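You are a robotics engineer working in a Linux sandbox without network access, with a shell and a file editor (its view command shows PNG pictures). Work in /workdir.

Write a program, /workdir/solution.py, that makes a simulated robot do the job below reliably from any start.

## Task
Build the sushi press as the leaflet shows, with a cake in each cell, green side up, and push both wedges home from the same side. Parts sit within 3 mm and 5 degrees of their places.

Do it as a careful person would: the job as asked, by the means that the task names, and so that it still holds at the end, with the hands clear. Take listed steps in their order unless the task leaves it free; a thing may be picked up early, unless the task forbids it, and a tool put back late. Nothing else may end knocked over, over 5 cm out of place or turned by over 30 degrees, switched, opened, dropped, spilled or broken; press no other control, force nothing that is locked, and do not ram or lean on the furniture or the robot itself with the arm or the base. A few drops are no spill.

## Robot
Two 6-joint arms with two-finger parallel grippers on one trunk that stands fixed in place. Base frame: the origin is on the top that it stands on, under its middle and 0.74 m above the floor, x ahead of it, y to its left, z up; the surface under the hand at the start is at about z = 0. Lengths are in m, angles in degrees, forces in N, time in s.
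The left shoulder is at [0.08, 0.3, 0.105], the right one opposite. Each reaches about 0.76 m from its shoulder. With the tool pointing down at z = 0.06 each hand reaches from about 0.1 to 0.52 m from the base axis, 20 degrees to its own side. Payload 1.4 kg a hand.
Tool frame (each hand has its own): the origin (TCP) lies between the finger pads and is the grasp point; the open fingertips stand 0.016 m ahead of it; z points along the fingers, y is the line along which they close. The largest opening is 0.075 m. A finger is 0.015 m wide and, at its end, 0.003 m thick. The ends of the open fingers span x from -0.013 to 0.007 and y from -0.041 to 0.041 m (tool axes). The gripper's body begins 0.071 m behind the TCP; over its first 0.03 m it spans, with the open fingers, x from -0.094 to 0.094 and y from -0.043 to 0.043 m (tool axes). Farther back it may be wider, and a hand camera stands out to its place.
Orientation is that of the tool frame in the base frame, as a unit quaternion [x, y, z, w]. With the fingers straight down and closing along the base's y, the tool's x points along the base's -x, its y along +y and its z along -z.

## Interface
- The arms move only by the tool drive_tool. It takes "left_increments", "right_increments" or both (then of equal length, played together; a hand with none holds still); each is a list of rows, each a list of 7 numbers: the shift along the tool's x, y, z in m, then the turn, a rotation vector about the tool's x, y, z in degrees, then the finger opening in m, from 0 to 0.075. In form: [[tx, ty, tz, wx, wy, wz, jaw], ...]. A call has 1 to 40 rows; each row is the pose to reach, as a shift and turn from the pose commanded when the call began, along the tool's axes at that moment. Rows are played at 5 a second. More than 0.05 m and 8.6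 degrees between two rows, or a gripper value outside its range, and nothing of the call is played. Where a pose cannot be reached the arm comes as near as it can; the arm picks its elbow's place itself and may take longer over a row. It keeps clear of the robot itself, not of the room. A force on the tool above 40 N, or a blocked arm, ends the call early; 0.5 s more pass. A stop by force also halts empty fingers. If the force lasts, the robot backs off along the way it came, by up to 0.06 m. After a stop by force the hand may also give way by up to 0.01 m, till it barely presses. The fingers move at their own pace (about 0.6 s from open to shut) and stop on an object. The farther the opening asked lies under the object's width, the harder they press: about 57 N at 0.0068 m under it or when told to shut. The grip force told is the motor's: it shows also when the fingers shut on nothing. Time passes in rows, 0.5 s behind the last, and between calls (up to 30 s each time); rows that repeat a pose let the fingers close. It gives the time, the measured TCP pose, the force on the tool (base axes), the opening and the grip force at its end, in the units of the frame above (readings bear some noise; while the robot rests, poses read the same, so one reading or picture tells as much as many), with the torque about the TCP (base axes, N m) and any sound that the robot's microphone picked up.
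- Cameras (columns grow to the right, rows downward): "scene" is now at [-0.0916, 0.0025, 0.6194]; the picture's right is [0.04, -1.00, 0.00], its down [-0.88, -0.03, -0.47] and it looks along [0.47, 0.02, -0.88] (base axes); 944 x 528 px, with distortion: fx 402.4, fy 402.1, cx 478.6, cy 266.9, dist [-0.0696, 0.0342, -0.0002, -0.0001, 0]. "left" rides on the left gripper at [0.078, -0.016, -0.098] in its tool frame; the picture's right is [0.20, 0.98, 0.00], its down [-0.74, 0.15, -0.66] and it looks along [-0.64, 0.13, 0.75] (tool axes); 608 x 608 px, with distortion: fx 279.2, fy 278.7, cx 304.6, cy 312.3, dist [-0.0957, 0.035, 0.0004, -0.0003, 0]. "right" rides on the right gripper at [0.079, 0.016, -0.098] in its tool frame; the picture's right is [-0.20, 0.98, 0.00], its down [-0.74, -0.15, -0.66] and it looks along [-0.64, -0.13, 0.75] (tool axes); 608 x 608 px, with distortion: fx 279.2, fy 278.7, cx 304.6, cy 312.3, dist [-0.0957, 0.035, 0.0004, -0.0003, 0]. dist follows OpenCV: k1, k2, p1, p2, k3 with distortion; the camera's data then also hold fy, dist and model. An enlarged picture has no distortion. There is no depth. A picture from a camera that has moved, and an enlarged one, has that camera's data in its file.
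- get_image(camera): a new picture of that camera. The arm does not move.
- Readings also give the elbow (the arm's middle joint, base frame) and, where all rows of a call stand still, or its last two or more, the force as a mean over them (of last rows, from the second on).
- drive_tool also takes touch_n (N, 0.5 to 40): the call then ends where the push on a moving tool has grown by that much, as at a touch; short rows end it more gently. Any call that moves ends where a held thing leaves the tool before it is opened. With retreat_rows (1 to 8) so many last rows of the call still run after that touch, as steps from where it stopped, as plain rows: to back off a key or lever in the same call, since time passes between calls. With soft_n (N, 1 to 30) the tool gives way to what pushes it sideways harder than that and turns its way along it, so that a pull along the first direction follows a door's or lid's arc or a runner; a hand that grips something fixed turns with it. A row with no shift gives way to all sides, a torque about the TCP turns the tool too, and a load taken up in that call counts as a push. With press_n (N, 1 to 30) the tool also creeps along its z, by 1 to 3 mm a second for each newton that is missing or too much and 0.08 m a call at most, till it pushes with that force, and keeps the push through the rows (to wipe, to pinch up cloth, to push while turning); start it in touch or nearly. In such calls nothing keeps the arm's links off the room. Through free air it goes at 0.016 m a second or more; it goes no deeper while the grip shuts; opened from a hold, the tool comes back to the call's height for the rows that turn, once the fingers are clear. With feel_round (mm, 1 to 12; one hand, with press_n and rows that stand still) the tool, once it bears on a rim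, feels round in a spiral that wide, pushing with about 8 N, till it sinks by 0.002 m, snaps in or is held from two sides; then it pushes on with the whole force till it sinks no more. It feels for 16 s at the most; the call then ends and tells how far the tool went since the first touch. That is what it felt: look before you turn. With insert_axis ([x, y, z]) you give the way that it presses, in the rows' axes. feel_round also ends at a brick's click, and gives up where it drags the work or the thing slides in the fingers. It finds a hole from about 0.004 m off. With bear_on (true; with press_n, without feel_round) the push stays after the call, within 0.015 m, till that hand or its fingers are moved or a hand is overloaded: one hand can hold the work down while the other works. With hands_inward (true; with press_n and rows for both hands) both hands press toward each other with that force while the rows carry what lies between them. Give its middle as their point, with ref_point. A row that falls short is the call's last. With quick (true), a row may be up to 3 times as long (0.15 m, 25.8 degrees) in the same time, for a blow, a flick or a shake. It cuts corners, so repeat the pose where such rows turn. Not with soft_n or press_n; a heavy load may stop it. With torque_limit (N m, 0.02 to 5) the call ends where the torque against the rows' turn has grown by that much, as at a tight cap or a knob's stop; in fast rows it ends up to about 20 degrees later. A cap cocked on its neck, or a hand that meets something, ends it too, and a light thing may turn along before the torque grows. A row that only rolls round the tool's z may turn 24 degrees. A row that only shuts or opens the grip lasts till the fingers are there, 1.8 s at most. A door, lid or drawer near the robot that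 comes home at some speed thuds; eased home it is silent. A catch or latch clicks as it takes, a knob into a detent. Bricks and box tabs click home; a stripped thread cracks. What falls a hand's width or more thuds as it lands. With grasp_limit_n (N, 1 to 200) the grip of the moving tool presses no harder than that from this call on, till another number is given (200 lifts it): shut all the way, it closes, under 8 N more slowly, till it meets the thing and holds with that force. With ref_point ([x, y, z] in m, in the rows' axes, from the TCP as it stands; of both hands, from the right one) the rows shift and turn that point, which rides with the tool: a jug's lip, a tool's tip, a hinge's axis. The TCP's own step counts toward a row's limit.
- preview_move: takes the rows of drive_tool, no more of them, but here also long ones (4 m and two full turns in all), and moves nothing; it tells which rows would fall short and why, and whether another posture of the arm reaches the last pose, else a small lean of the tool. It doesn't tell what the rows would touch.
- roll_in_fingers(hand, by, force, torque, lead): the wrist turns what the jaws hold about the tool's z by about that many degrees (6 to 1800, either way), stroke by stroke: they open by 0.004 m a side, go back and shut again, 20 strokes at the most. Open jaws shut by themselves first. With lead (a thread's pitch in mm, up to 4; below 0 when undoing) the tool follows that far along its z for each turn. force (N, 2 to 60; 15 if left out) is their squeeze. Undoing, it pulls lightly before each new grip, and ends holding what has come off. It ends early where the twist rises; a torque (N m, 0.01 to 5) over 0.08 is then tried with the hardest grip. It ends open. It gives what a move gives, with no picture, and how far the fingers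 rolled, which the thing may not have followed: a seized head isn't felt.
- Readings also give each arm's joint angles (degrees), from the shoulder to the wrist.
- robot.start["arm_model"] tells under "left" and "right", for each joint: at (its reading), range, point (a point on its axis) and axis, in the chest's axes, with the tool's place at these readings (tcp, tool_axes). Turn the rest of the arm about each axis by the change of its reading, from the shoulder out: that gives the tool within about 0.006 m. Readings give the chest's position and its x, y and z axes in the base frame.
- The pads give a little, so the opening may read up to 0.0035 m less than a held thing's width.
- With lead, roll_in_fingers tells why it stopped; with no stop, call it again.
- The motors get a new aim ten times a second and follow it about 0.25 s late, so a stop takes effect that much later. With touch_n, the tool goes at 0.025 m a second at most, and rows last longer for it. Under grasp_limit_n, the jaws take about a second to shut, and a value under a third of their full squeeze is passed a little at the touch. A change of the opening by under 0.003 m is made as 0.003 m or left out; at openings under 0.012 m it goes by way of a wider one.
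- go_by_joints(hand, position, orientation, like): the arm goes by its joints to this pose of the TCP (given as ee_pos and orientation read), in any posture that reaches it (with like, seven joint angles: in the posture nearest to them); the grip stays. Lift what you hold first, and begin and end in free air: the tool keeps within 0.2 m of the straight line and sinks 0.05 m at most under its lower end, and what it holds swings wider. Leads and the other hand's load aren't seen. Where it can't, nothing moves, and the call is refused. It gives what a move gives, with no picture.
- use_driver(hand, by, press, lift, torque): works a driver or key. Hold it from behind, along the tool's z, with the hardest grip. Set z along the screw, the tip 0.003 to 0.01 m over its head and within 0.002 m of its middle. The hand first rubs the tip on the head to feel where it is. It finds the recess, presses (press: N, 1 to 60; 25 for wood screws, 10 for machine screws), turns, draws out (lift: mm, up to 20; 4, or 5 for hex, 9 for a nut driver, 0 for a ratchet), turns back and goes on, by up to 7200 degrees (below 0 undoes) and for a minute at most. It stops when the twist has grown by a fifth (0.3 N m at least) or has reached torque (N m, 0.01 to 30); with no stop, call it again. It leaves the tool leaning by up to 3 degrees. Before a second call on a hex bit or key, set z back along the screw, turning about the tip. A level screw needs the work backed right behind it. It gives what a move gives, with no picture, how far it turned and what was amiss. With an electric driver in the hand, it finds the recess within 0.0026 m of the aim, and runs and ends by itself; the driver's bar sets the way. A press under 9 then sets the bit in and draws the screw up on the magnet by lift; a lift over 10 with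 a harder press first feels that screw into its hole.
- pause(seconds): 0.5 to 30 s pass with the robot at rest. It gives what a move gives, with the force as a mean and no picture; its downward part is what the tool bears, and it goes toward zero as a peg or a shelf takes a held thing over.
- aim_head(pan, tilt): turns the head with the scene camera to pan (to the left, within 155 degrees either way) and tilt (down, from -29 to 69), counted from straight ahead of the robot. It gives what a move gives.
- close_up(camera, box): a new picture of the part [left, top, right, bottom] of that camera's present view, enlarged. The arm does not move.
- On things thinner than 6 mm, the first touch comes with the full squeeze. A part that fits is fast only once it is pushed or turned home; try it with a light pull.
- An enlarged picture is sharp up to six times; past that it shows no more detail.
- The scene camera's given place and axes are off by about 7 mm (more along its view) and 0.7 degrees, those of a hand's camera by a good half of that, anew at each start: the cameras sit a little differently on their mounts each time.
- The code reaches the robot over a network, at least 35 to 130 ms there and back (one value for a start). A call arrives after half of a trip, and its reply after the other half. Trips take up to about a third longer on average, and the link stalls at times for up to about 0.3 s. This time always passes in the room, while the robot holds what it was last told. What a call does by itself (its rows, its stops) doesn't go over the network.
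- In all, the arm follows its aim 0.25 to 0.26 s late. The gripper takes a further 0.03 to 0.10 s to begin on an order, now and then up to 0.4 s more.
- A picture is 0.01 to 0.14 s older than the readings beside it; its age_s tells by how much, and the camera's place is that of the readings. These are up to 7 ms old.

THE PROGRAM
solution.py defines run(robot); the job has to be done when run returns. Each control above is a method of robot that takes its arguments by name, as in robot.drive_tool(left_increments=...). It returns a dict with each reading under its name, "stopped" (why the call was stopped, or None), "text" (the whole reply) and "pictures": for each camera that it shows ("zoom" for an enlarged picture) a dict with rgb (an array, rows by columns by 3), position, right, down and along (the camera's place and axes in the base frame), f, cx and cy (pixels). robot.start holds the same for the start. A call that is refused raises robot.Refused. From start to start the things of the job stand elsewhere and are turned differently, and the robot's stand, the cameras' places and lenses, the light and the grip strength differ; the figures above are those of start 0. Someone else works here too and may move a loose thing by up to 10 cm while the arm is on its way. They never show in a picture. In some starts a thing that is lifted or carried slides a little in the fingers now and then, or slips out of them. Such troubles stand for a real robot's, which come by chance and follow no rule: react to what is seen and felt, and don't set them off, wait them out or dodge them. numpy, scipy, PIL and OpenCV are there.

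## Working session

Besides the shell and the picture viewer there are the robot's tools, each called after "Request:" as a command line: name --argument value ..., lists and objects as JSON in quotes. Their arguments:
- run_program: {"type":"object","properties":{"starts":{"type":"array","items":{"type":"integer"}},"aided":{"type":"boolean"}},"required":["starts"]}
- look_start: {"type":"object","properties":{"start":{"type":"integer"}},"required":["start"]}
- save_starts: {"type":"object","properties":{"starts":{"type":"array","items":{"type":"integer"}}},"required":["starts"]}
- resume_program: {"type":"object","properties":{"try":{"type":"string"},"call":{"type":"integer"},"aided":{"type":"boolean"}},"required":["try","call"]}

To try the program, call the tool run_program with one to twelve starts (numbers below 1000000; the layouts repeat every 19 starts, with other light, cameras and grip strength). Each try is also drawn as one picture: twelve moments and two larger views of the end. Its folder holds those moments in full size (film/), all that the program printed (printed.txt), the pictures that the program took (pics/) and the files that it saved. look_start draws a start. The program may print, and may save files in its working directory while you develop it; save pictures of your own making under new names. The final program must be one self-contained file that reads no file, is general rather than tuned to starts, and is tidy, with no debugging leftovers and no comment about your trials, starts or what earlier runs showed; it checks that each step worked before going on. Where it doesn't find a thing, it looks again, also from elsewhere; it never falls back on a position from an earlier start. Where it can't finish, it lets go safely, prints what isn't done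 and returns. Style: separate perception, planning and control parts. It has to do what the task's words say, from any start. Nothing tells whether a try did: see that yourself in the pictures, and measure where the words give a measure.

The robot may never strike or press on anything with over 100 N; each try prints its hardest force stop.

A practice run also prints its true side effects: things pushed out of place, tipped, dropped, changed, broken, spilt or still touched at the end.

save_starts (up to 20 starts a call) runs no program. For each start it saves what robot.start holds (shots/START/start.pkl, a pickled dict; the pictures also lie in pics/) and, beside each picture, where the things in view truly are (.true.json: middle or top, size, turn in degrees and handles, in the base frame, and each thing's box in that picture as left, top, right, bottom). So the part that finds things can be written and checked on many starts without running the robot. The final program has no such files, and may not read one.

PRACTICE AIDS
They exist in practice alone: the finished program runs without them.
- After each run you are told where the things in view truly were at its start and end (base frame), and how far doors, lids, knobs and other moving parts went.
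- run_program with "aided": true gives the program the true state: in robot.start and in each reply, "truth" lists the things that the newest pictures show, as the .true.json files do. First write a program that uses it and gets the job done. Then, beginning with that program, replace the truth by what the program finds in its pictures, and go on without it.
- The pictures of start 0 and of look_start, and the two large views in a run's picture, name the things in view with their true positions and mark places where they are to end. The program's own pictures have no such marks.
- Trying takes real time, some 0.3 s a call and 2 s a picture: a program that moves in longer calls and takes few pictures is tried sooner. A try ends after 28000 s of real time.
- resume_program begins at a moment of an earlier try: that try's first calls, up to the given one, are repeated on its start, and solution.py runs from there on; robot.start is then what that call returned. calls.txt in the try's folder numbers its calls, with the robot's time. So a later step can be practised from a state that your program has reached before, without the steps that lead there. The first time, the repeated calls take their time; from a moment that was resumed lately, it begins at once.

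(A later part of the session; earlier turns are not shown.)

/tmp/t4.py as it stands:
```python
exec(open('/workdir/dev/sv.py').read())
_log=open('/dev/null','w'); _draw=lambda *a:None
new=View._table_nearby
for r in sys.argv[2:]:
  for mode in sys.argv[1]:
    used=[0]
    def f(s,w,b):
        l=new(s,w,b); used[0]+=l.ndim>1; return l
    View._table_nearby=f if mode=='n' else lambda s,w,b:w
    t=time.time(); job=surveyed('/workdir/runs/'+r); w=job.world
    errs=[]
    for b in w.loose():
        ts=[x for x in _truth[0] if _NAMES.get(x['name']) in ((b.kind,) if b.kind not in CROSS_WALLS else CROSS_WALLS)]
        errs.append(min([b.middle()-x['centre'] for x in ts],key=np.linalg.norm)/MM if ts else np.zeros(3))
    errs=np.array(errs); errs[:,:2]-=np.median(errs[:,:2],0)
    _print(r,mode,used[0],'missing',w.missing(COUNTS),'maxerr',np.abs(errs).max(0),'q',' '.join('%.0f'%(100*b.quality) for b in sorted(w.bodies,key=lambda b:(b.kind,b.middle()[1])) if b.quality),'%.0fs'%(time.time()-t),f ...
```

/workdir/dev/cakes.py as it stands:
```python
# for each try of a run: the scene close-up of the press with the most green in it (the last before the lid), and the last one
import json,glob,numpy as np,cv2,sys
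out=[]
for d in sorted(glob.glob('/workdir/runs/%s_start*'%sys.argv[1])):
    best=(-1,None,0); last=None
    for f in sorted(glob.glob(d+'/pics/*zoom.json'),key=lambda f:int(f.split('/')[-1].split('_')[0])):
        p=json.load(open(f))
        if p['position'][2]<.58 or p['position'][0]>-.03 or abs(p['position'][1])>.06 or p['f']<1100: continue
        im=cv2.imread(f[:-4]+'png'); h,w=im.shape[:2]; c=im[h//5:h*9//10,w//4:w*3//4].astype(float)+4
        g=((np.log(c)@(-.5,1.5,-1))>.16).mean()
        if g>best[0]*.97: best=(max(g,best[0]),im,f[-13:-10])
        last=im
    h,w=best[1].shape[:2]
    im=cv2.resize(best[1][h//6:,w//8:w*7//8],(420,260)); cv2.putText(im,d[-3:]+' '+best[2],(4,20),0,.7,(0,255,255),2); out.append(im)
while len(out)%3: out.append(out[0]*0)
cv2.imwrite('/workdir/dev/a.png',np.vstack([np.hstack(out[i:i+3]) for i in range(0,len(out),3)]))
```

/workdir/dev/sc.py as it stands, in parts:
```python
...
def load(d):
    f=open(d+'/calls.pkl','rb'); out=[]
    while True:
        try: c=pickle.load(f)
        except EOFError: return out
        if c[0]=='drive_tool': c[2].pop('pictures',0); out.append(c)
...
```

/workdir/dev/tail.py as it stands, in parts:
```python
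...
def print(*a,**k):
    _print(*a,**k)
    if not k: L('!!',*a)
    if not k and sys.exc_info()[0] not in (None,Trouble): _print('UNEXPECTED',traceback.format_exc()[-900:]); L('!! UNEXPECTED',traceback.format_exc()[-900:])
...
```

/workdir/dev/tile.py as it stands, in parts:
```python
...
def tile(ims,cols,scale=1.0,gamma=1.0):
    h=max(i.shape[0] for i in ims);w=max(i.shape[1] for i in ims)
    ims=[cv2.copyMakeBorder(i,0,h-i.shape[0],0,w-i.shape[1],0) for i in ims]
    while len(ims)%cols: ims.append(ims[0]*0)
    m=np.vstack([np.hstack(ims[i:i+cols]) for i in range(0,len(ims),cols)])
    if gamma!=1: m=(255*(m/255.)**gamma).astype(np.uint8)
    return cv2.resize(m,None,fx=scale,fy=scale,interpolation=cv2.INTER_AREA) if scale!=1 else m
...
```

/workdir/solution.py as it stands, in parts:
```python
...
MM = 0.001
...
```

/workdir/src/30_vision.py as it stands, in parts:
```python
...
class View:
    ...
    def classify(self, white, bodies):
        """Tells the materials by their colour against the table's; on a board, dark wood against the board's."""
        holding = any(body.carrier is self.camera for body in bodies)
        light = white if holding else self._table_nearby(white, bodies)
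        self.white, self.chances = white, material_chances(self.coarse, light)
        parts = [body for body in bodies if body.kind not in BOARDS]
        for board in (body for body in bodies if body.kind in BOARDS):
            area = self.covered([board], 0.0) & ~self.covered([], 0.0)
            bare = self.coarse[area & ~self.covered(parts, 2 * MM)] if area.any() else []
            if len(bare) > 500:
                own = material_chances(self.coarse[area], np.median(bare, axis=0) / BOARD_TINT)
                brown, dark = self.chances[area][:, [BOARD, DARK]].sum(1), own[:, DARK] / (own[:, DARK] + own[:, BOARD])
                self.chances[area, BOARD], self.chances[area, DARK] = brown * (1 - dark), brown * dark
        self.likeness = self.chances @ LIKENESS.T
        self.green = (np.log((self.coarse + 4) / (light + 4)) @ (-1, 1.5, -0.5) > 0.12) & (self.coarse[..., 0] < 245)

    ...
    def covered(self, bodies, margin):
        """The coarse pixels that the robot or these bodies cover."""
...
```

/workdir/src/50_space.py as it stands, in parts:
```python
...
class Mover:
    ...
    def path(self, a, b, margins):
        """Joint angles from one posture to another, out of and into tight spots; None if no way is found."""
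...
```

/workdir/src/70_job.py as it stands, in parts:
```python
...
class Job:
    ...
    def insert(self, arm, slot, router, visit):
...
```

```bash
cd /workdir; grep -n "PICK bar" -A42 runs/071_start149/dev.txt | cut -c1-170 | head -75; sed -n 86,117p src/24_shapes.py
```

```text
303:1085  690 #381 PICK bar right w30 tilt 15 cam-low jaw 48 g0.9 c0.4 drop None at [ 313.8 -446.3   28.9] 
304-1098  701 #387     ends 0.74/264 [ 0.5  0.  -0. ] err [ 1.2  3.8 -0. ] yaw 1/0 tilt 0/0 base err [-3.8  3.7  0.2] yaw -88/-89 tilt 0/0
305-1099  701 #387     loose bar True 0.87/397 moved [ 0.1 -1.7  0.1 -0.3  0.1 -0.1] cam [ 0.7 -0.7  0.5 -0.1  0.1  0.2] err [0.8 2.1 0.1] yaw 1/0 tilt 0/0
306-1101  704 #389       drive right 4 [ 5.9  0.8 20. ] {'touch_n': 5.0} F [-1.5  0.8  0.4] w 48.1   
307-1101  705 #389     feel_to left 0.7 [0.4 0.4 0.4] 0.3 deg
308-1102  705 #390       drive right 2 [1.2 0.1 3.9] {'touch_n': 5.0} F [-0.7 -0.2  0.3] w 48.1   
309-1102  706 #390     feel_to left 0.6 [0.3 0.5 0.2] 0.3 deg
310-1104  708 #392     shut {'grasp_limit_n': 40.0} w 29.2 N 34.3
311-1108  710 #394     held True 0.81/229 moved [-0.1  0.2 -0.2  0.  -0.  -0. ] w 29.2 err [1.2 2.2 0.4] yaw 1/0 tilt 0/0
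312-1113  710 #395     check False 0.64/2382 [0. 0. 0. 0. 0. 0.]
313-1113  710 #395 PUT right w30 tilt 15 cam-low jaw 40 g0.0 c0.4 drop 0.0 at [323.4 -35.6 116.9]
314-1121  714 #397       drive right 21 [ -32.   415.2 -129.3] {} F [-0.4  0.1  0.1] w 0.0 stopped in row 1 (right hand): the held thing left the tool; the comma  
315-1122  715 #398 !! The bar: the bar has slipped from the fingers.
316-1128  718 #401     find again True [ 316.6 -398.1   15.1] err [-1.4  1.9  0.1] yaw -3/-3 tilt 0/180
317-1144  725 #407     check False 0.67/6985 [0. 0. 0. 0. 0. 0.]
318-1144  725 #407   survey: missing {} cam [-1.2 -0.3  1.2  0.3  0.2 -0.2]
319-1144  725 #407       base        q0.68 [323.2 -34.3  70.2] tilt 0 err [-3.8  3.7  0.2] yaw -88/-89 tilt 0/0
320-1144  725 #407       mould board q0.73 [322.2 277.5   4. ] tilt 0 
321-1144  725 #407       cake board  q0.59 [ 314.5 -338.4    4. ] tilt 0 
322-1144  725 #407       leaflet     q0.00 [568.7 -60.9 133.2] tilt 0 
323-1144  725 #407       cake        q0.78 [323.2 -34.3  42.8] tilt 0 err [-4.8  2.7 -0.2] yaw 92/90 tilt 0/0
324-1144  725 #407       bar         q0.73 [ 316.6 -398.1   15.1] tilt 0 err [-1.4  1.9  0.1] yaw -3/-3 tilt 0/180
325-1144  725 #407       long wall   q0.71 [290.2 -35.3  44. ] tilt 0 err [-4.8  2.7  0. ] yaw -88/91 tilt 0/0
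326-1144  725 #407       cake        q0.71 [324.8 -90.3  42.8] tilt 0 err [-4.2  3.7 -0.2] yaw -88/-89 tilt 0/0
327-1144  725 #407       long wall   q0.69 [356.2 -33.3  44. ] tilt 0 err [-4.8  3.7  0. ] yaw 92/-89 tilt 0/0
328-1144  725 #407       lid         q0.66 [323.2 -34.3  77. ] tilt 0 err [-3.8  2.7  0. ] yaw 92/-89 tilt 0/0
329-1144  725 #407       cake        q0.60 [321.5  21.7  42.8] tilt 0 err [-4.5  3.7 -0.2] yaw 92/91 tilt 0/0
330-1144  725 #407       end wall    q0.81 [ 325.7 -120.2   47. ] tilt 0 err [-3.3  3.8  0. ] yaw 2/-179 tilt 0/0
331-1144  725 #407       end wall    q0.78 [320.7  51.7  47. ] tilt 0 err [-5.3  3.7  0. ] yaw 2/-179 tilt 0/0
332-1144  725 #407       divider     q0.71 [322.4  -6.3  47. ] tilt 0 err [-4.6  2.7  0. ] yaw 2/1 tilt 0/0
333-1144  725 #407       divider     q0.70 [324.  -62.3  47. ] tilt 0 err [-4.   3.7  0. ] yaw 2/1 tilt 0/0
334-1144  725 #407       wedge       q0.68 [ 296.8 -526.3    9.8] tilt 2 err [ 1.8  3.7 -0.2] yaw -78/-80 tilt 2/0
335-1144  725 #407       wedge       q0.72 [  67.3 -461.8   10. ] tilt 1 err [-0.7  1.2  0. ] yaw 61/61 tilt 1/0
336:1147  725 #407 PICK bar right w30 tilt 15 cam-low jaw 48 g0.9 c0.4 drop None at [ 314.6 -398.    29.1] 
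337-1157  736 #412     ends 0.81/232 [ 1.2 -0.1  0. ] err [-0.3  1.9  0.1] yaw -3/-3 tilt 0/180 base err [-3.8  3.7  0.2] yaw -88/-89 tilt 0/0
338-1158  736 #412     loose bar True 0.88/297 moved [ 1.   0.5 -0.2 -0.1  0.1  0.1] cam [-0.6  0.2 -0.2 -0.2 -0.   0. ] err [-0.4  2.4 -0.1] yaw -3/-3 tilt 0/180
339-1159  739 #414       drive right 4 [ 6.1  0.6 20.1] {'touch_n': 5.0} F [-0.7 -0.5  0.1] w 47.6   
340-1159  741 #414     feel_to left 0.3 [0.1 0.  0.2] 0.3 deg
341-1159  741 #415       drive right 2 [1.2 0.1 3.8] {'touch_n': 5.0} F [0.2 0.  1. ] w 47.6   
342-1159  742 #415     feel_to left 0.9 [-0.  -0.9 -0.2] 0.2 deg
343-1160  744 #417     shut {'grasp_limit_n': 40.0} w 29.2 N 33.7
344-1162  745 #419     held True 0.81/242 moved [-0.2  0.2 -0.3  0.1 -0.1  0.3] w 29.2 err [-0.5  1.7  0.8] yaw -3/-3 tilt 0/180
345-1166  745 #420     check False 0.63/2382 [0. 0. 0. 0. 0. 0.]
346-1166  745 #420 PUT right w30 tilt 15 cam-low jaw 40 g0.0 c0.4 drop 0.0 at [323.4 -35.9 116. ]
347-1178  756 #425     held True 0.84/202 moved [-0.3  0.4 -0.6  0.1  0.3  0.2] w 29.2 err [-6.2  2.9 -0.1] yaw 92/91 tilt 0/180
348-1182  760 #428     held True 0.83/201 moved [ 0.3 -0.4  0.8 -0.1 -0.4 -0.2] w 29.2 err [-4.1  2.9 -0.9] yaw 92/91 tilt 0/180
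349-1186  760 #428     press right True 0.71/561 cam moved [ 0.5 -0.2 -0.4 -0.1  0.1 -0.2] mount [-0.1  0.8  9.2] sd [0.5 0.6 0.7]
350-1195  760 #429     ends 0.79/472 [-0.   1.3  0. ] err [-4.7  4.  -0.6] yaw 92/91 tilt 1/180 base err [-3.8  3.7  0.2] yaw -88/-89 tilt 0/0
351-1196  760 #430       drive right 2 [ 0.8 -0.2 -0.8] {'touch_n': 8.0} F [-0.5 -1.2 -0.5] w 29.2   
352-1196  764 #430     feel_to left 0.6 [0.3 0.5 0.2] 0.3 deg
353-1198  764 #431     held True 0.86/192 moved [ 0.5 -0.   0.   0.   0.1 -0. ] w 29.2 err [-4.8  3.7 -0.7] yaw 92/91 tilt 0/180
354-1200  764 #431     press right True 0.68/587 cam moved [-0.2 -0.  -0.1 -0.1  0.  -0. ] mount [-0.1  0.8  9.1] sd [0.5 0.6 0.7]
355-1209  764 #432     ends 0.79/472 [-0.   0.5  0. ] err [-4.7  4.1 -0.6] yaw 92/91 tilt 0/180 base err [-3.8  3.7  0.2] yaw -88/-89 tilt 0/0
356-1210  764 #433       drive right 2 [ 0.1  0.2 -0. ] {'touch_n': 8.0} F [-1.6 -1.1 -1.4] w 29.2   
357-1210  768 #433     feel_to left 0.8 [0.5 0.6 0.2] 0.4 deg
358-1212  768 #434       drive right 8 [15.4  2.6 53.3] {'touch_n': 8.0} F [-2.3 -1.2  1.4] w 29.2 stopped in row 8 (right hand): the force on the tool changed by as muc 
359-1213  771 #435       drive right 2 [ 0.8 -0.6  3.1] {'touch_n': 12.8} F [ 0.1 -0.5  3.6] w 29.2   
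360-1213  772 #435     feel_to left 2.3 [-0.5 -0.5  2.2] 0.3 deg
361-1219  774 #438     press right True 0.62/1004 cam moved [-0.  -0.3  0.7  0.   0.1  0.1] mount [-0.1  0.8  9.1] sd [0.5 0.6 0.7]
362-1226  774 #439     ends 0.83/433 [-0.  0. -0.] err [-3.8  3.7  0. ] yaw 92/91 tilt 0/180 base err [-3.8  3.7  0.2] yaw -88/-89 tilt 0/0
363-1227  774 #439     seated True 0.69/377 [ 0.5 -0.9 -0.6] TRUE [ 0.  0. -0.] 0.4 deg err [-4.7  3.2 -0.6] yaw 92/91 tilt 0/180
364-1230  774 #439 PICK left wedge right w14 tilt 30 cam-high jaw 32 g0.8 c0.3 drop None at [  92.5 -475.7   20.2] 
365-1240  789 #444     loose wedge True 0.49/243 moved [-2.4  0.5  0.   1.6  3.4 -0.2] cam [0.6 0.  0.6 0.  0.2 0. ] err [-1.8 -0.2 -0. ] yaw 61/61 tilt 3/0
366-1241  791 #446       drive right 5 [-12.3   1.8  21. ] {'touch_n': 5.0} F [-0.5 -0.1  0.4] w 26.2   
367-1241  793 #446     feel_to left 0.6 [-0.5  0.   0.2] 0.2 deg
368-1242  793 #447       drive right 2 [-2.1  0.3  3.4] {'touch_n': 5.0} F [-0.2  0.1  0.4] w 26.2   
369-1242  794 #447     feel_to left 1.2 [-0.7  0.2  1. ] 0.2 deg
370-1243  796 #449     shut {'grasp_limit_n': 40.0} w 13.1 N 36.7
371-1246  797 #451     held True 0.71/182 moved [-0.4  0.1 -0.6  0.2  0.5  0.5] w 13.1 err [-0.9  0.3 -0.1] yaw 61/60 tilt 4/3
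372-1250  797 #452     check False 0.62/2748 [0. 0. 0. 0. 0. 0.]
373-1250  797 #452 PUT right w14 tilt 30 cam-high jaw 24 g0.0 c0.7 drop 0.0035 at [284.4  86.7 129.4]
374-1266  815 #458     held True 0.81/171 moved [ 1.7  0.2 -1.7  0.2 -7.9 -0.1] w 13.3 err [-6.6  4.4  1. ] yaw -88/-89 tilt 8/8
375-1268  815 #459     check False 0.00/0 [0. 0. 0. 0. 0. 0.]
376-1268  815 #459 PUT right w14 tilt 37 cam-high jaw 24 g0.0 c2.9 drop 0.0035 at [283.3  86.9 126.3]
377-1274  820 #463     held True 0.72/172 moved [ 0.   0.1  0.   0.1 -0.2 -0. ] w 13.3 err [-5.7  2.7  1. ] yaw -88/-89 tilt 1/1
          'leaflet': Shape([leaning_panel((0, 305), 210, 0), leaning_panel((13, 272), 199, 1)], 6 * MM)}
RACKS = Shape([block(both(21, 58), both(3, y + s * (6.5 if abs(y) < 60 else 8.5)), (0, 16))
               for y in (-90, -30, 30, 90) for s in (-1, 1)]
              + [block(both(3, x + s * 8.5), both(21), (0, 16)) for x in (-100, -42) for s in (-1, 1)])
LEAFLET_STAND = Shape([prism([(-4, 0), (148, 268), (200, 268), (200, 0)], both(216))])

# The ways in which each kind of part can lie, the usual one first, with the quarter turns that it takes to right it.
UPRIGHT, ON_FACE, ON_END, OVERTURNED = np.eye(4), turn(X, 90 * DEG), turn(Y, 90 * DEG), turn(X, math.pi)
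WALL_RESTS = [(UPRIGHT, 0), (ON_FACE, 2), (OVERTURNED, 2)]
RESTS = {'long wall': WALL_RESTS, 'end wall': WALL_RESTS + [(ON_END, 1)], 'divider': WALL_RESTS,
         'cake': [(UPRIGHT, 0), (ON_FACE, 1), (ON_END, 1), (OVERTURNED, 2)],
         'lid': WALL_RESTS + [(turn(X, 131 * DEG), 3)],
         'bar': [(UPRIGHT, 0), (ON_FACE, 2)],
         'wedge': [(UPRIGHT, 0), (ON_END, 2), (inverse(ON_END), 2), (turn(Y, math.pi), 2), (ON_FACE, 1)]}
COUNTS = {'base': 1, 'mould board': 1, 'cake board': 1, 'long wall': 2, 'lid': 1, 'bar': 1, 'cake': 3,
          'end wall': 2, 'divider': 2, 'wedge': 2}


@functools.cache
def squashed_cake(axis, share):
    """A cake that the fingers have squeezed to that share of its width along one axis."""
    cake, scale = SHAPES['cake'], np.where(np.arange(3) == axis, share, 1.0)
    solids = [Solid((cake.centre + (solid.corners - cake.centre) * scale) / MM, solid.material)
              for solid in cake.solids]
    return Shape(solids, 2 * MM, cake.crispness)


def lying(kind, rest, spot=(0, 0, 0), yaw=0.0):
    """The pose of a thing that lies that way with its middle over the spot."""
    shape = SHAPES[kind]
    middle = apply(rest, shape.centre)
    return pose(spot) @ turn(Z, yaw) @ shift(-middle[0], -middle[1], -apply(rest, shape.corners)[:, 2].min()) @ rest
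```

```bash
cd /workdir; python - <<'E'
import sys,cv2; sys.path.insert(0,'/workdir')
from dev.pics import *; from dev.tile import tile
c=load('071','start149'); ims=[]
for n in (387,412,386,411):
    print(n,c[n][0],c[n][1]); ims.append(pic(c[n])['rgb'][...,::-1].copy())
cv2.imwrite('dev/a.png',tile(ims,2,1,.75))
E
grep -c "tilt [0-9]*/180" runs/06[149]*/dev.txt runs/071*/dev.txt | grep -v ":0"; grep -h "bar has slipped" runs/*/printed.txt | wc -l; grep -l "bar has slipped" runs/*/printed.txt
```

```text
387 close_up {'camera': 'scene', 'box': [547, 172, 809, 319]}
412 close_up {'camera': 'scene', 'box': [522, 174, 787, 322]}
386 close_up {'camera': 'right', 'box': [0, 0, 405, 405]}
411 close_up {'camera': 'right', 'box': [0, 0, 404, 404]}
runs/071_start149/dev.txt:12
4
runs/045_start26/printed.txt
runs/055_start66/printed.txt
runs/068_start123/printed.txt
runs/071_start149/printed.txt
```

View /workdir/dev/a.png

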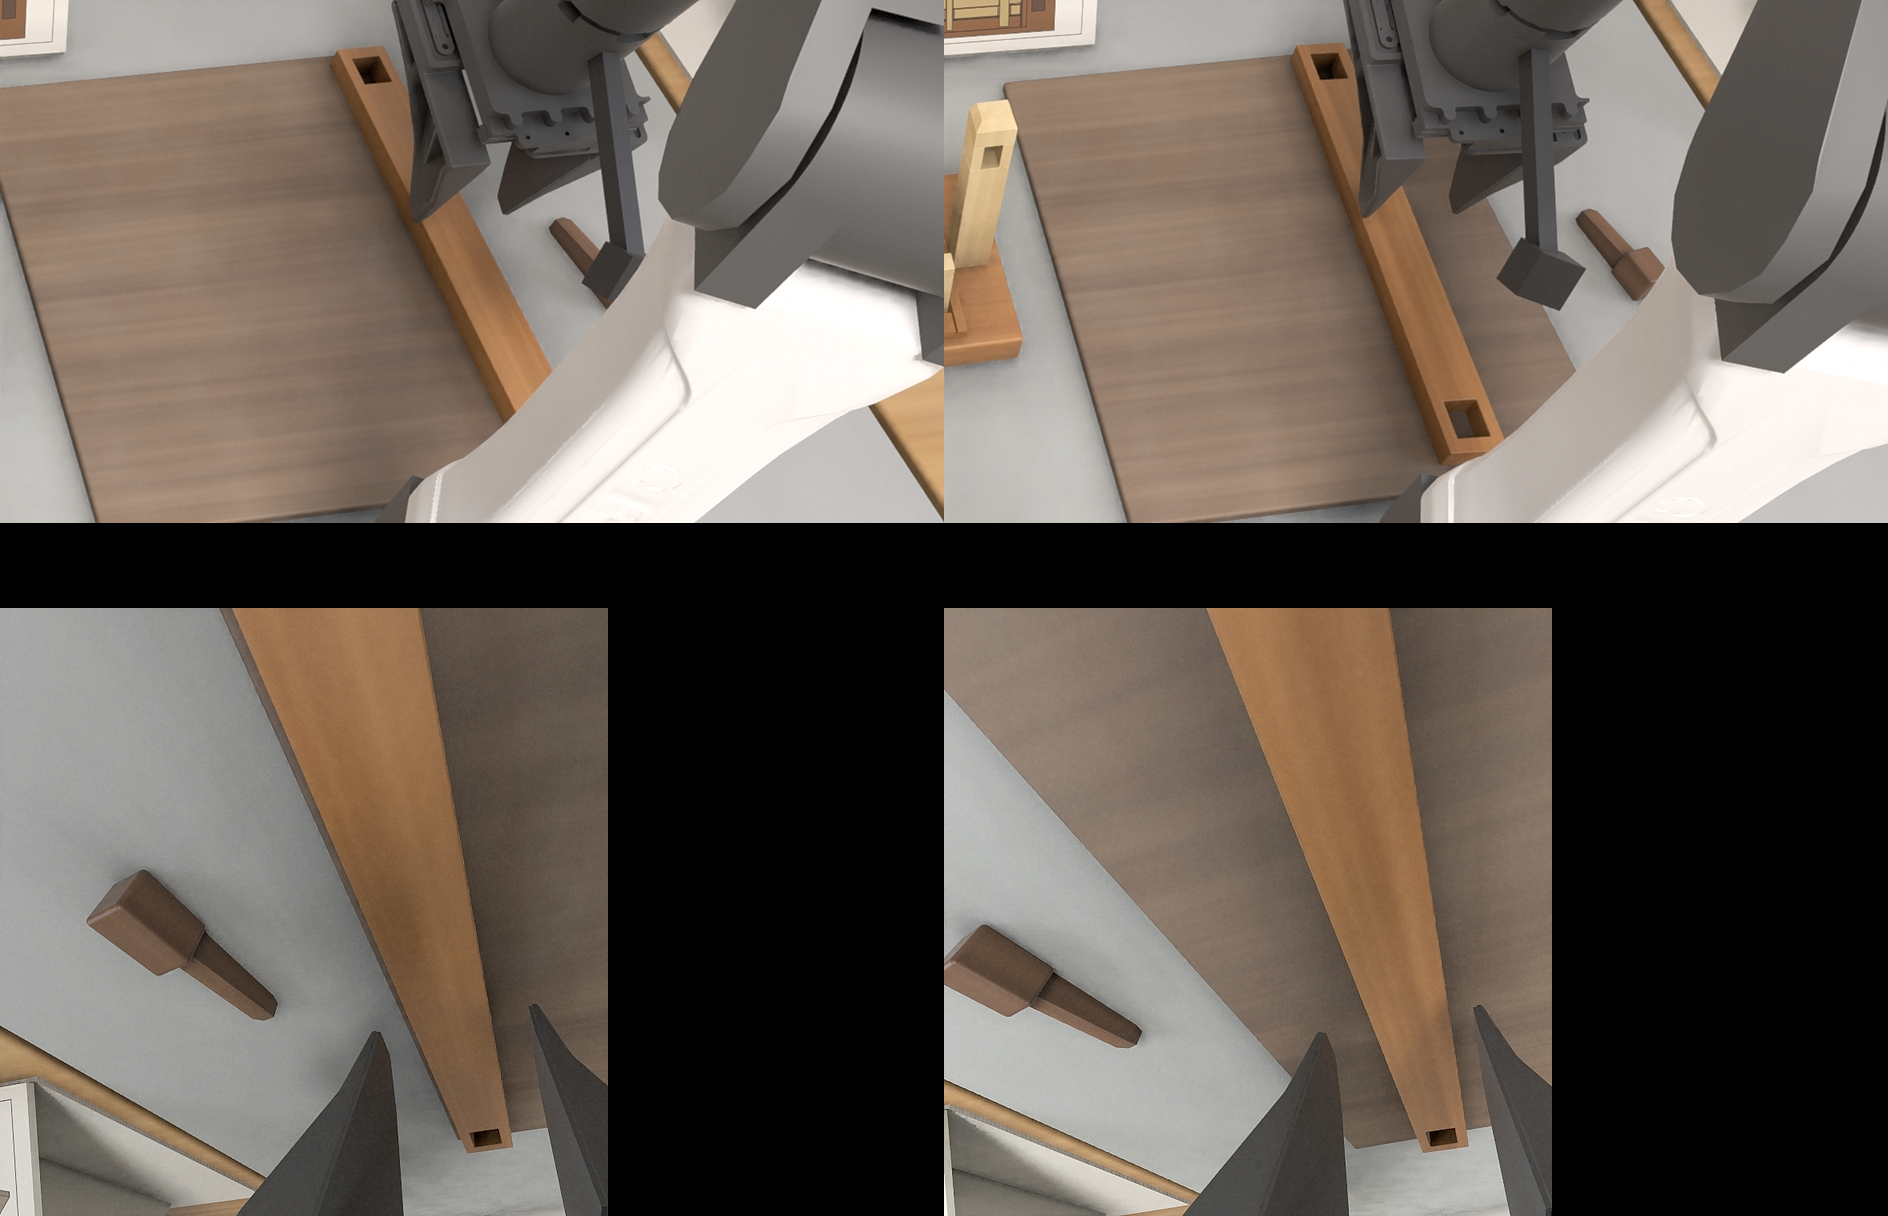

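```bash
cd /workdir; for s in 150 152; do grep -B9 "met something" runs/071_start$s/dev.txt | cut -c1-210; done; python dev/cakes.py 071; diff -r /tmp/src_068 src
```

```text
1225  756 #406     press right True 0.65/834 cam moved [ 0.1 -0.   0.1  0.1  0.   0. ] mount [-0.6  1.   2.2] sd [0.6 0.6 0.7]
1240  756 #406     seated True 0.16/140 [ 1.  -0.9 -0.4] TRUE [ 2.  -1.1  0.2] 0.8 deg err [ 2.9  4.6 -0.6] yaw -88/-89 tilt 1/0
1260  756 #406 PICK right cake left w45 tilt 42 cam-low jaw 57 g1.8 c0.1 drop None at [ 146.2 -229.6   28.3] 
1287  797 #415     loose cake True 0.65/219 moved [ 3.7  1.9  4.8  0.1 -1.6  0.1] cam [ 1.4 -0.4  0.   0.1  0.  -0.1] err [ 4.2 -1.1 -0.8] yaw 150/-30 tilt 8/8
1289  799 #417       drive left 5 [17.8 -3.2 22.9] {'touch_n': 5.0} F [ 1.5 -1.2 -0.6] w 56.4 stopped in row 5 (left hand): the force on the tool changed by as much  
1290  801 #418       drive left 2 [ 4.5 -3.3  5. ] {'touch_n': 8.0} F [0.7 0.3 2.3] w 56.4   
1290  802 #418     feel_to left 4.9 [ 1.8 -1.4  4.4] 1.0 deg
1290  802 #419       drive left 2 [ 3.9 -1.8  4.5] {'touch_n': 5.0} F [ 0.8 -1.   2.5] w 56.4   SHORT
1290  803 #419     feel_to left 6.2 [ 1.8 -1.2  5.8] 1.0 deg
1291  805 #420 !! The right cake: the fingers met something on their way to the cake.
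--
1313  823 #431       wedge       q0.64 [ 299.2 -512.9    9.8] tilt 1 err [10.2  2.1 -0.2] yaw -105/-106 tilt 1/0
1313  823 #431       wedge       q0.54 [ 471.8 -348.1   19.4] tilt 3 err [6.8 5.9 1.4] yaw -151/-152 tilt 3/0
1336  823 #431 PICK right cake left w45 tilt 42 cam-low jaw 63 g1.1 c0.5 drop None at [ 146.5 -224.2   24.4] 
1355  852 #440     loose cake True 0.65/229 moved [ 0.8  0.   0.4  0.  -0.4 -0.1] cam [ 1.   0.   0.3  0.1 -0.1 -0.1] err [ 3.5 -0.7 -0.5] yaw 150/-30 tilt 8/8
1357  854 #442       drive left 6 [22.5 -3.6 29. ] {'touch_n': 5.0} F [ 0.   1.  -0.5] w 71.2 stopped in row 4 (left hand): the force on the tool changed by as much  
1357  856 #443       drive left 4 [13.4 -2.4 17.1] {'touch_n': 8.0} F [1.8 2.  2.3] w 71.2   
1357  858 #443     feel_to left 7.4 [ 2.4 -1.3  6.8] 0.9 deg
1358  858 #444       drive left 3 [ 6.5 -3.9  8. ] {'touch_n': 5.0} F [1.9 1.3 3.2] w 71.2   SHORT
1358  858 #444     feel_to left 11.1 [ 2.4 -1.2 10.7] 0.8 deg
1359  860 #445 !! The right cake: the fingers met something on their way to the cake.
1019  614 #293     feel_to left 1.5 [1.3 0.1 0.8] 0.2 deg
1026  616 #296     press left True 0.67/1168 cam moved [-0.2 -1.3 -0.4 -0.2 -0.1  0. ] mount [-0.9  2.4  0.9] sd [0.4 0.7 0.8]
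1026  616 #296     seated True 0.85/142 [ 0.   0.4 -0.5] TRUE [-0.8  0.6  0. ] 0.5 deg err [-5.5  2.8 -0.5] yaw 5/5 tilt 1/0
1033  616 #296 PICK middle cake right w45 tilt 16 cam-low jaw 53 g1.8 c1.7 drop None at [ 175.  -330.1   33.4] 
1051  641 #304     loose cake True 0.26/193 moved [-0.9  0.9  3.8  0.1  2.7 -0.1] cam [-0.8 -0.6 -0.  -0.1  0.1 -0. ] err [-1.7 -0.7 -1.1] yaw 16/-164 tilt 1/0
1053  643 #306       drive right 5 [ 6.4  0.1 24.6] {'touch_n': 5.0} F [0.2 1.1 1.5] w 52.9   SHORT
1053  644 #306     feel_to left 5.6 [0.1 0.8 5.5] 0.4 deg
1053  644 #307       drive right 2 [ 1.3 -0.1  6.4] {'touch_n': 5.0} F [-0.7  0.3  0.5] w 52.9   SHORT
1053  645 #307     feel_to left 9.2 [0.7 0.8 9.1] 0.2 deg
1054  647 #308 !! The middle cake: the fingers met something on their way to the cake.
diff -r /tmp/src_068/30_vision.py src/30_vision.py
91a92,95
>     def _table_spots(self):
>         rows, columns = np.indices(self.coarse.shape[:2])
>         return self.on_level(2 * np.stack([columns, rows], -1), 0.0)
> 
94,95c98
<         rows, columns = np.indices(self.coarse.shape[:2])
<         spots = self.on_level(2 * np.stack([columns, rows], -1), 0.0)
---
>         spots = self._table_spots()
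105c108,110
<         self.white, self.chances = white, material_chances(self.coarse, white)
---
>         holding = any(body.carrier is self.camera for body in bodies)
>         light = white if holding else self._table_nearby(white, bodies)
>         self.white, self.chances = white, material_chances(self.coarse, light)
115c120,134
<         self.green = (np.log((self.coarse + 4) / (white + 4)) @ (-1, 1.5, -0.5) > 0.12) & (self.coarse[..., 0] < 245)
---
>         self.green = (np.log((self.coarse + 4) / (light + 4)) @ (-1, 1.5, -0.5) > 0.12) & (self.coarse[..., 0] < 245)
> 
>     def _table_nearby(self, white, bodies):
>         """The table's colour at each coarse pixel: brighter and warmer where the bare table near by is in the sun."""
>         red, green, blue = np.moveaxis(np.log((self.coarse + 4) / (white + 4)), -1, 0)
>         spots, scale = self._table_spots(), self.focal[0] / 2 / max(self.camera.T[2, 3], 0.1)
>         bare = cv2.morphologyEx(green, cv2.MORPH_GRADIENT, np.ones((int(np.clip(5 * MM * scale, 5, 21)),) * 2)) < 0.12
>         bare &= (np.abs(red - green - 0.04) < 0.07) & (np.abs(green - blue - 0.05) < 0.09) & (green > -0.2)
>         bare &= (np.abs(spots[..., 0] - 0.3) < 0.25) & (np.abs(spots[..., 1]) < 0.6) & ~self.covered(bodies, 4 * MM)
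>         sunlit = bare & (red - blue > 0.075) & (green > 0.15)
>         if sunlit.sum() < (30 * MM * scale) ** 2:
>             return white
>         sun, table = (ndimage.gaussian_filter(np.float32(area[::4, ::4]), 8 * MM * scale) for area in (sunlit, bare))
>         share = cv2.resize(sun / (table + 1e-4), bare.shape[::-1])
>         return white + (np.median(self.coarse[sunlit], axis=0) - white) * share[..., None]
diff -r /tmp/src_068/32_search.py src/32_search.py
240c240
<     if body.kind == 'cake' and score > 0.55 or body.agreement > 0.35:
---
>     if body.kind == 'cake' and score > 0.5 or body.agreement > 0.35:
```

View /workdir/dev/a.png

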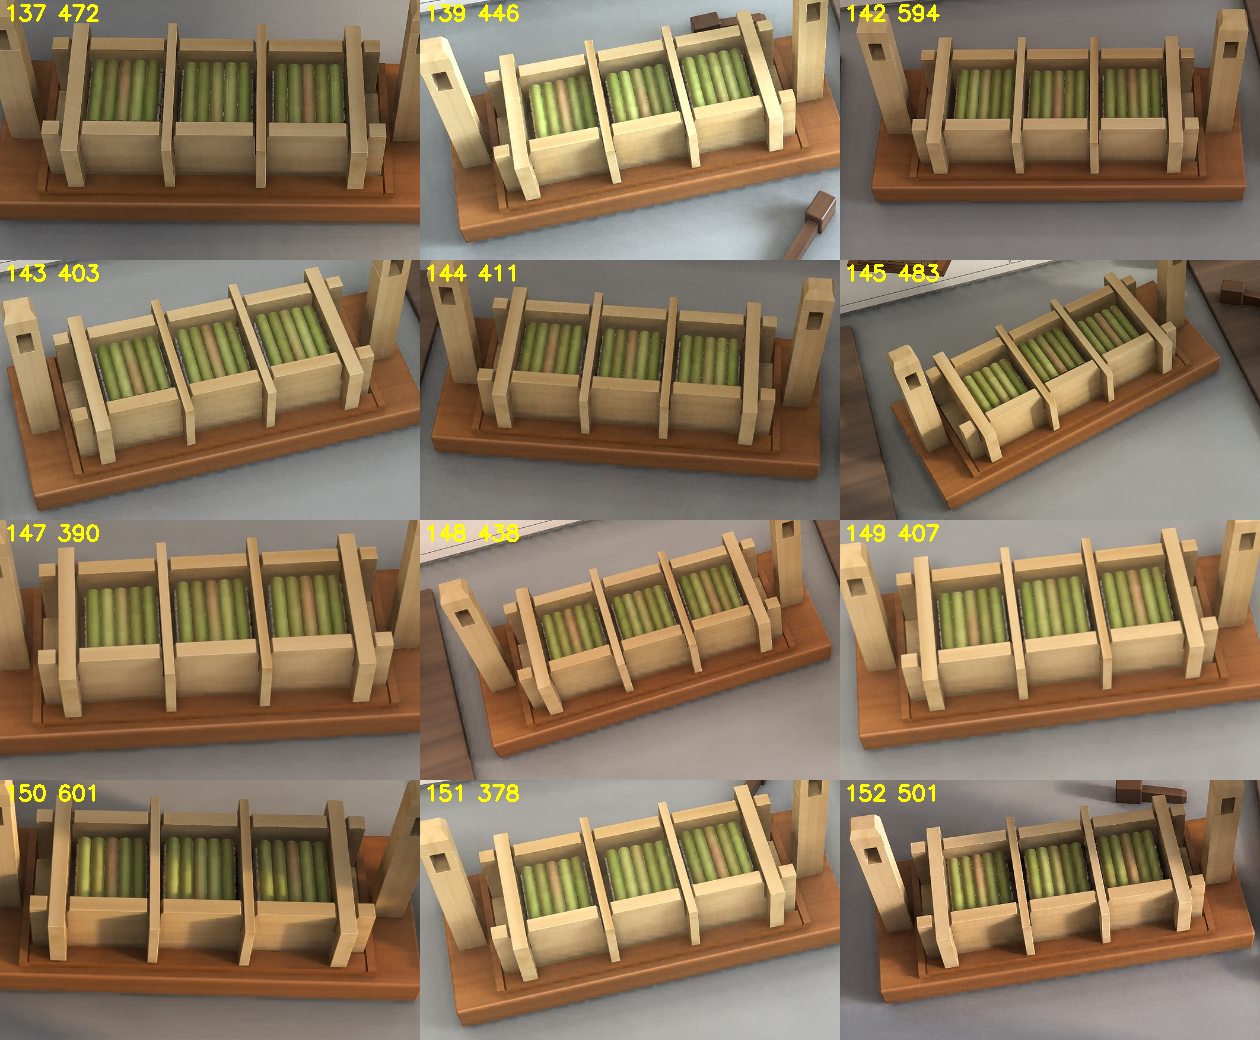

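```bash
cd /workdir; python - <<'E'
import sys; sys.path.insert(0,'/workdir')
from dev.ed import sub
sub('src/30_vision.py',
'''        """Tells the materials by their colour against the table's; on a board, dark wood against the board's."""
''','''        """Tells the materials by their colour against the table's; on a board, dark wood against the board's.

        A held part is lit otherwise than the table behind it, so patches of sun are then left out of account.
        """
''',
'''        bare = cv2.morphologyEx(green, cv2.MORPH_GRADIENT, np.ones((int(np.clip(5 * MM * scale, 5, 21)),) * 2)) < 0.12
        bare &= (np.abs(red - green - 0.04) < 0.07) & (np.abs(green - blue - 0.05) < 0.09) & (green > -0.2)
        bare &= (np.abs(spots[..., 0] - 0.3) < 0.25) & (np.abs(spots[..., 1]) < 0.6) & ~self.covered(bodies, 4 * MM)
''','''        plain = cv2.morphologyEx(green, cv2.MORPH_GRADIENT, np.ones((int(np.clip(5 * MM * scale, 5, 21)),) * 2)) < 0.12
        grey = (np.abs(red - green - 0.04) < 0.07) & (np.abs(green - blue - 0.05) < 0.09) & (green > -0.2)
        in_front = (np.abs(spots[..., 0] - 0.3) < 0.25) & (np.abs(spots[..., 1]) < 0.6)
        bare = plain & grey & in_front & ~self.covered(bodies, 4 * MM)
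''')
E
./mk.sh src/*.py; awk 'length>120' solution.py; python -m pyflakes solution.py 2>&1 | head; grep -n "open(\|pickle\|truth\|imwrite" solution.py; head -32 solution.py; python /tmp/t4.py n 069_start137; cp solution.py final_072.txt; mkdir -p /tmp/src_072; cp src/* /tmp/src_072/
```

```text
python3.13: No module named pyflakes
"""Builds the sushi press: long walls, end walls, dividers, three cakes, lid, bar and two wedges, in that order.

Perception fits models of the parts to the cameras' pictures and keeps a picture of the table up to date.
Planning chooses arms, grips and free paths; a part that lies awkwardly is regripped on the table or between the hands.
Control carries each part to its slot, aligns it by sight, lowers it by touch, and looks whether it sits.
"""
import contextlib
import functools
import itertools
import math

import cv2
import numpy as np
from scipy import ndimage
from scipy.spatial import ConvexHull
from scipy.spatial.transform import Rotation


class Trouble(Exception):
    """A step did not work."""


# ======================================================================================
# Geometry
# ======================================================================================
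MM = 0.001
DEG = math.pi / 180
X, Y, Z = np.eye(3)


def unit(v):
    v = np.asarray(v, float)
069_start137 n 6 missing {} maxerr [8.2 3.1 4.8] q 74 67 61 71 72 56 74 71 81 82 68 75 76 74 57 75 36s
```

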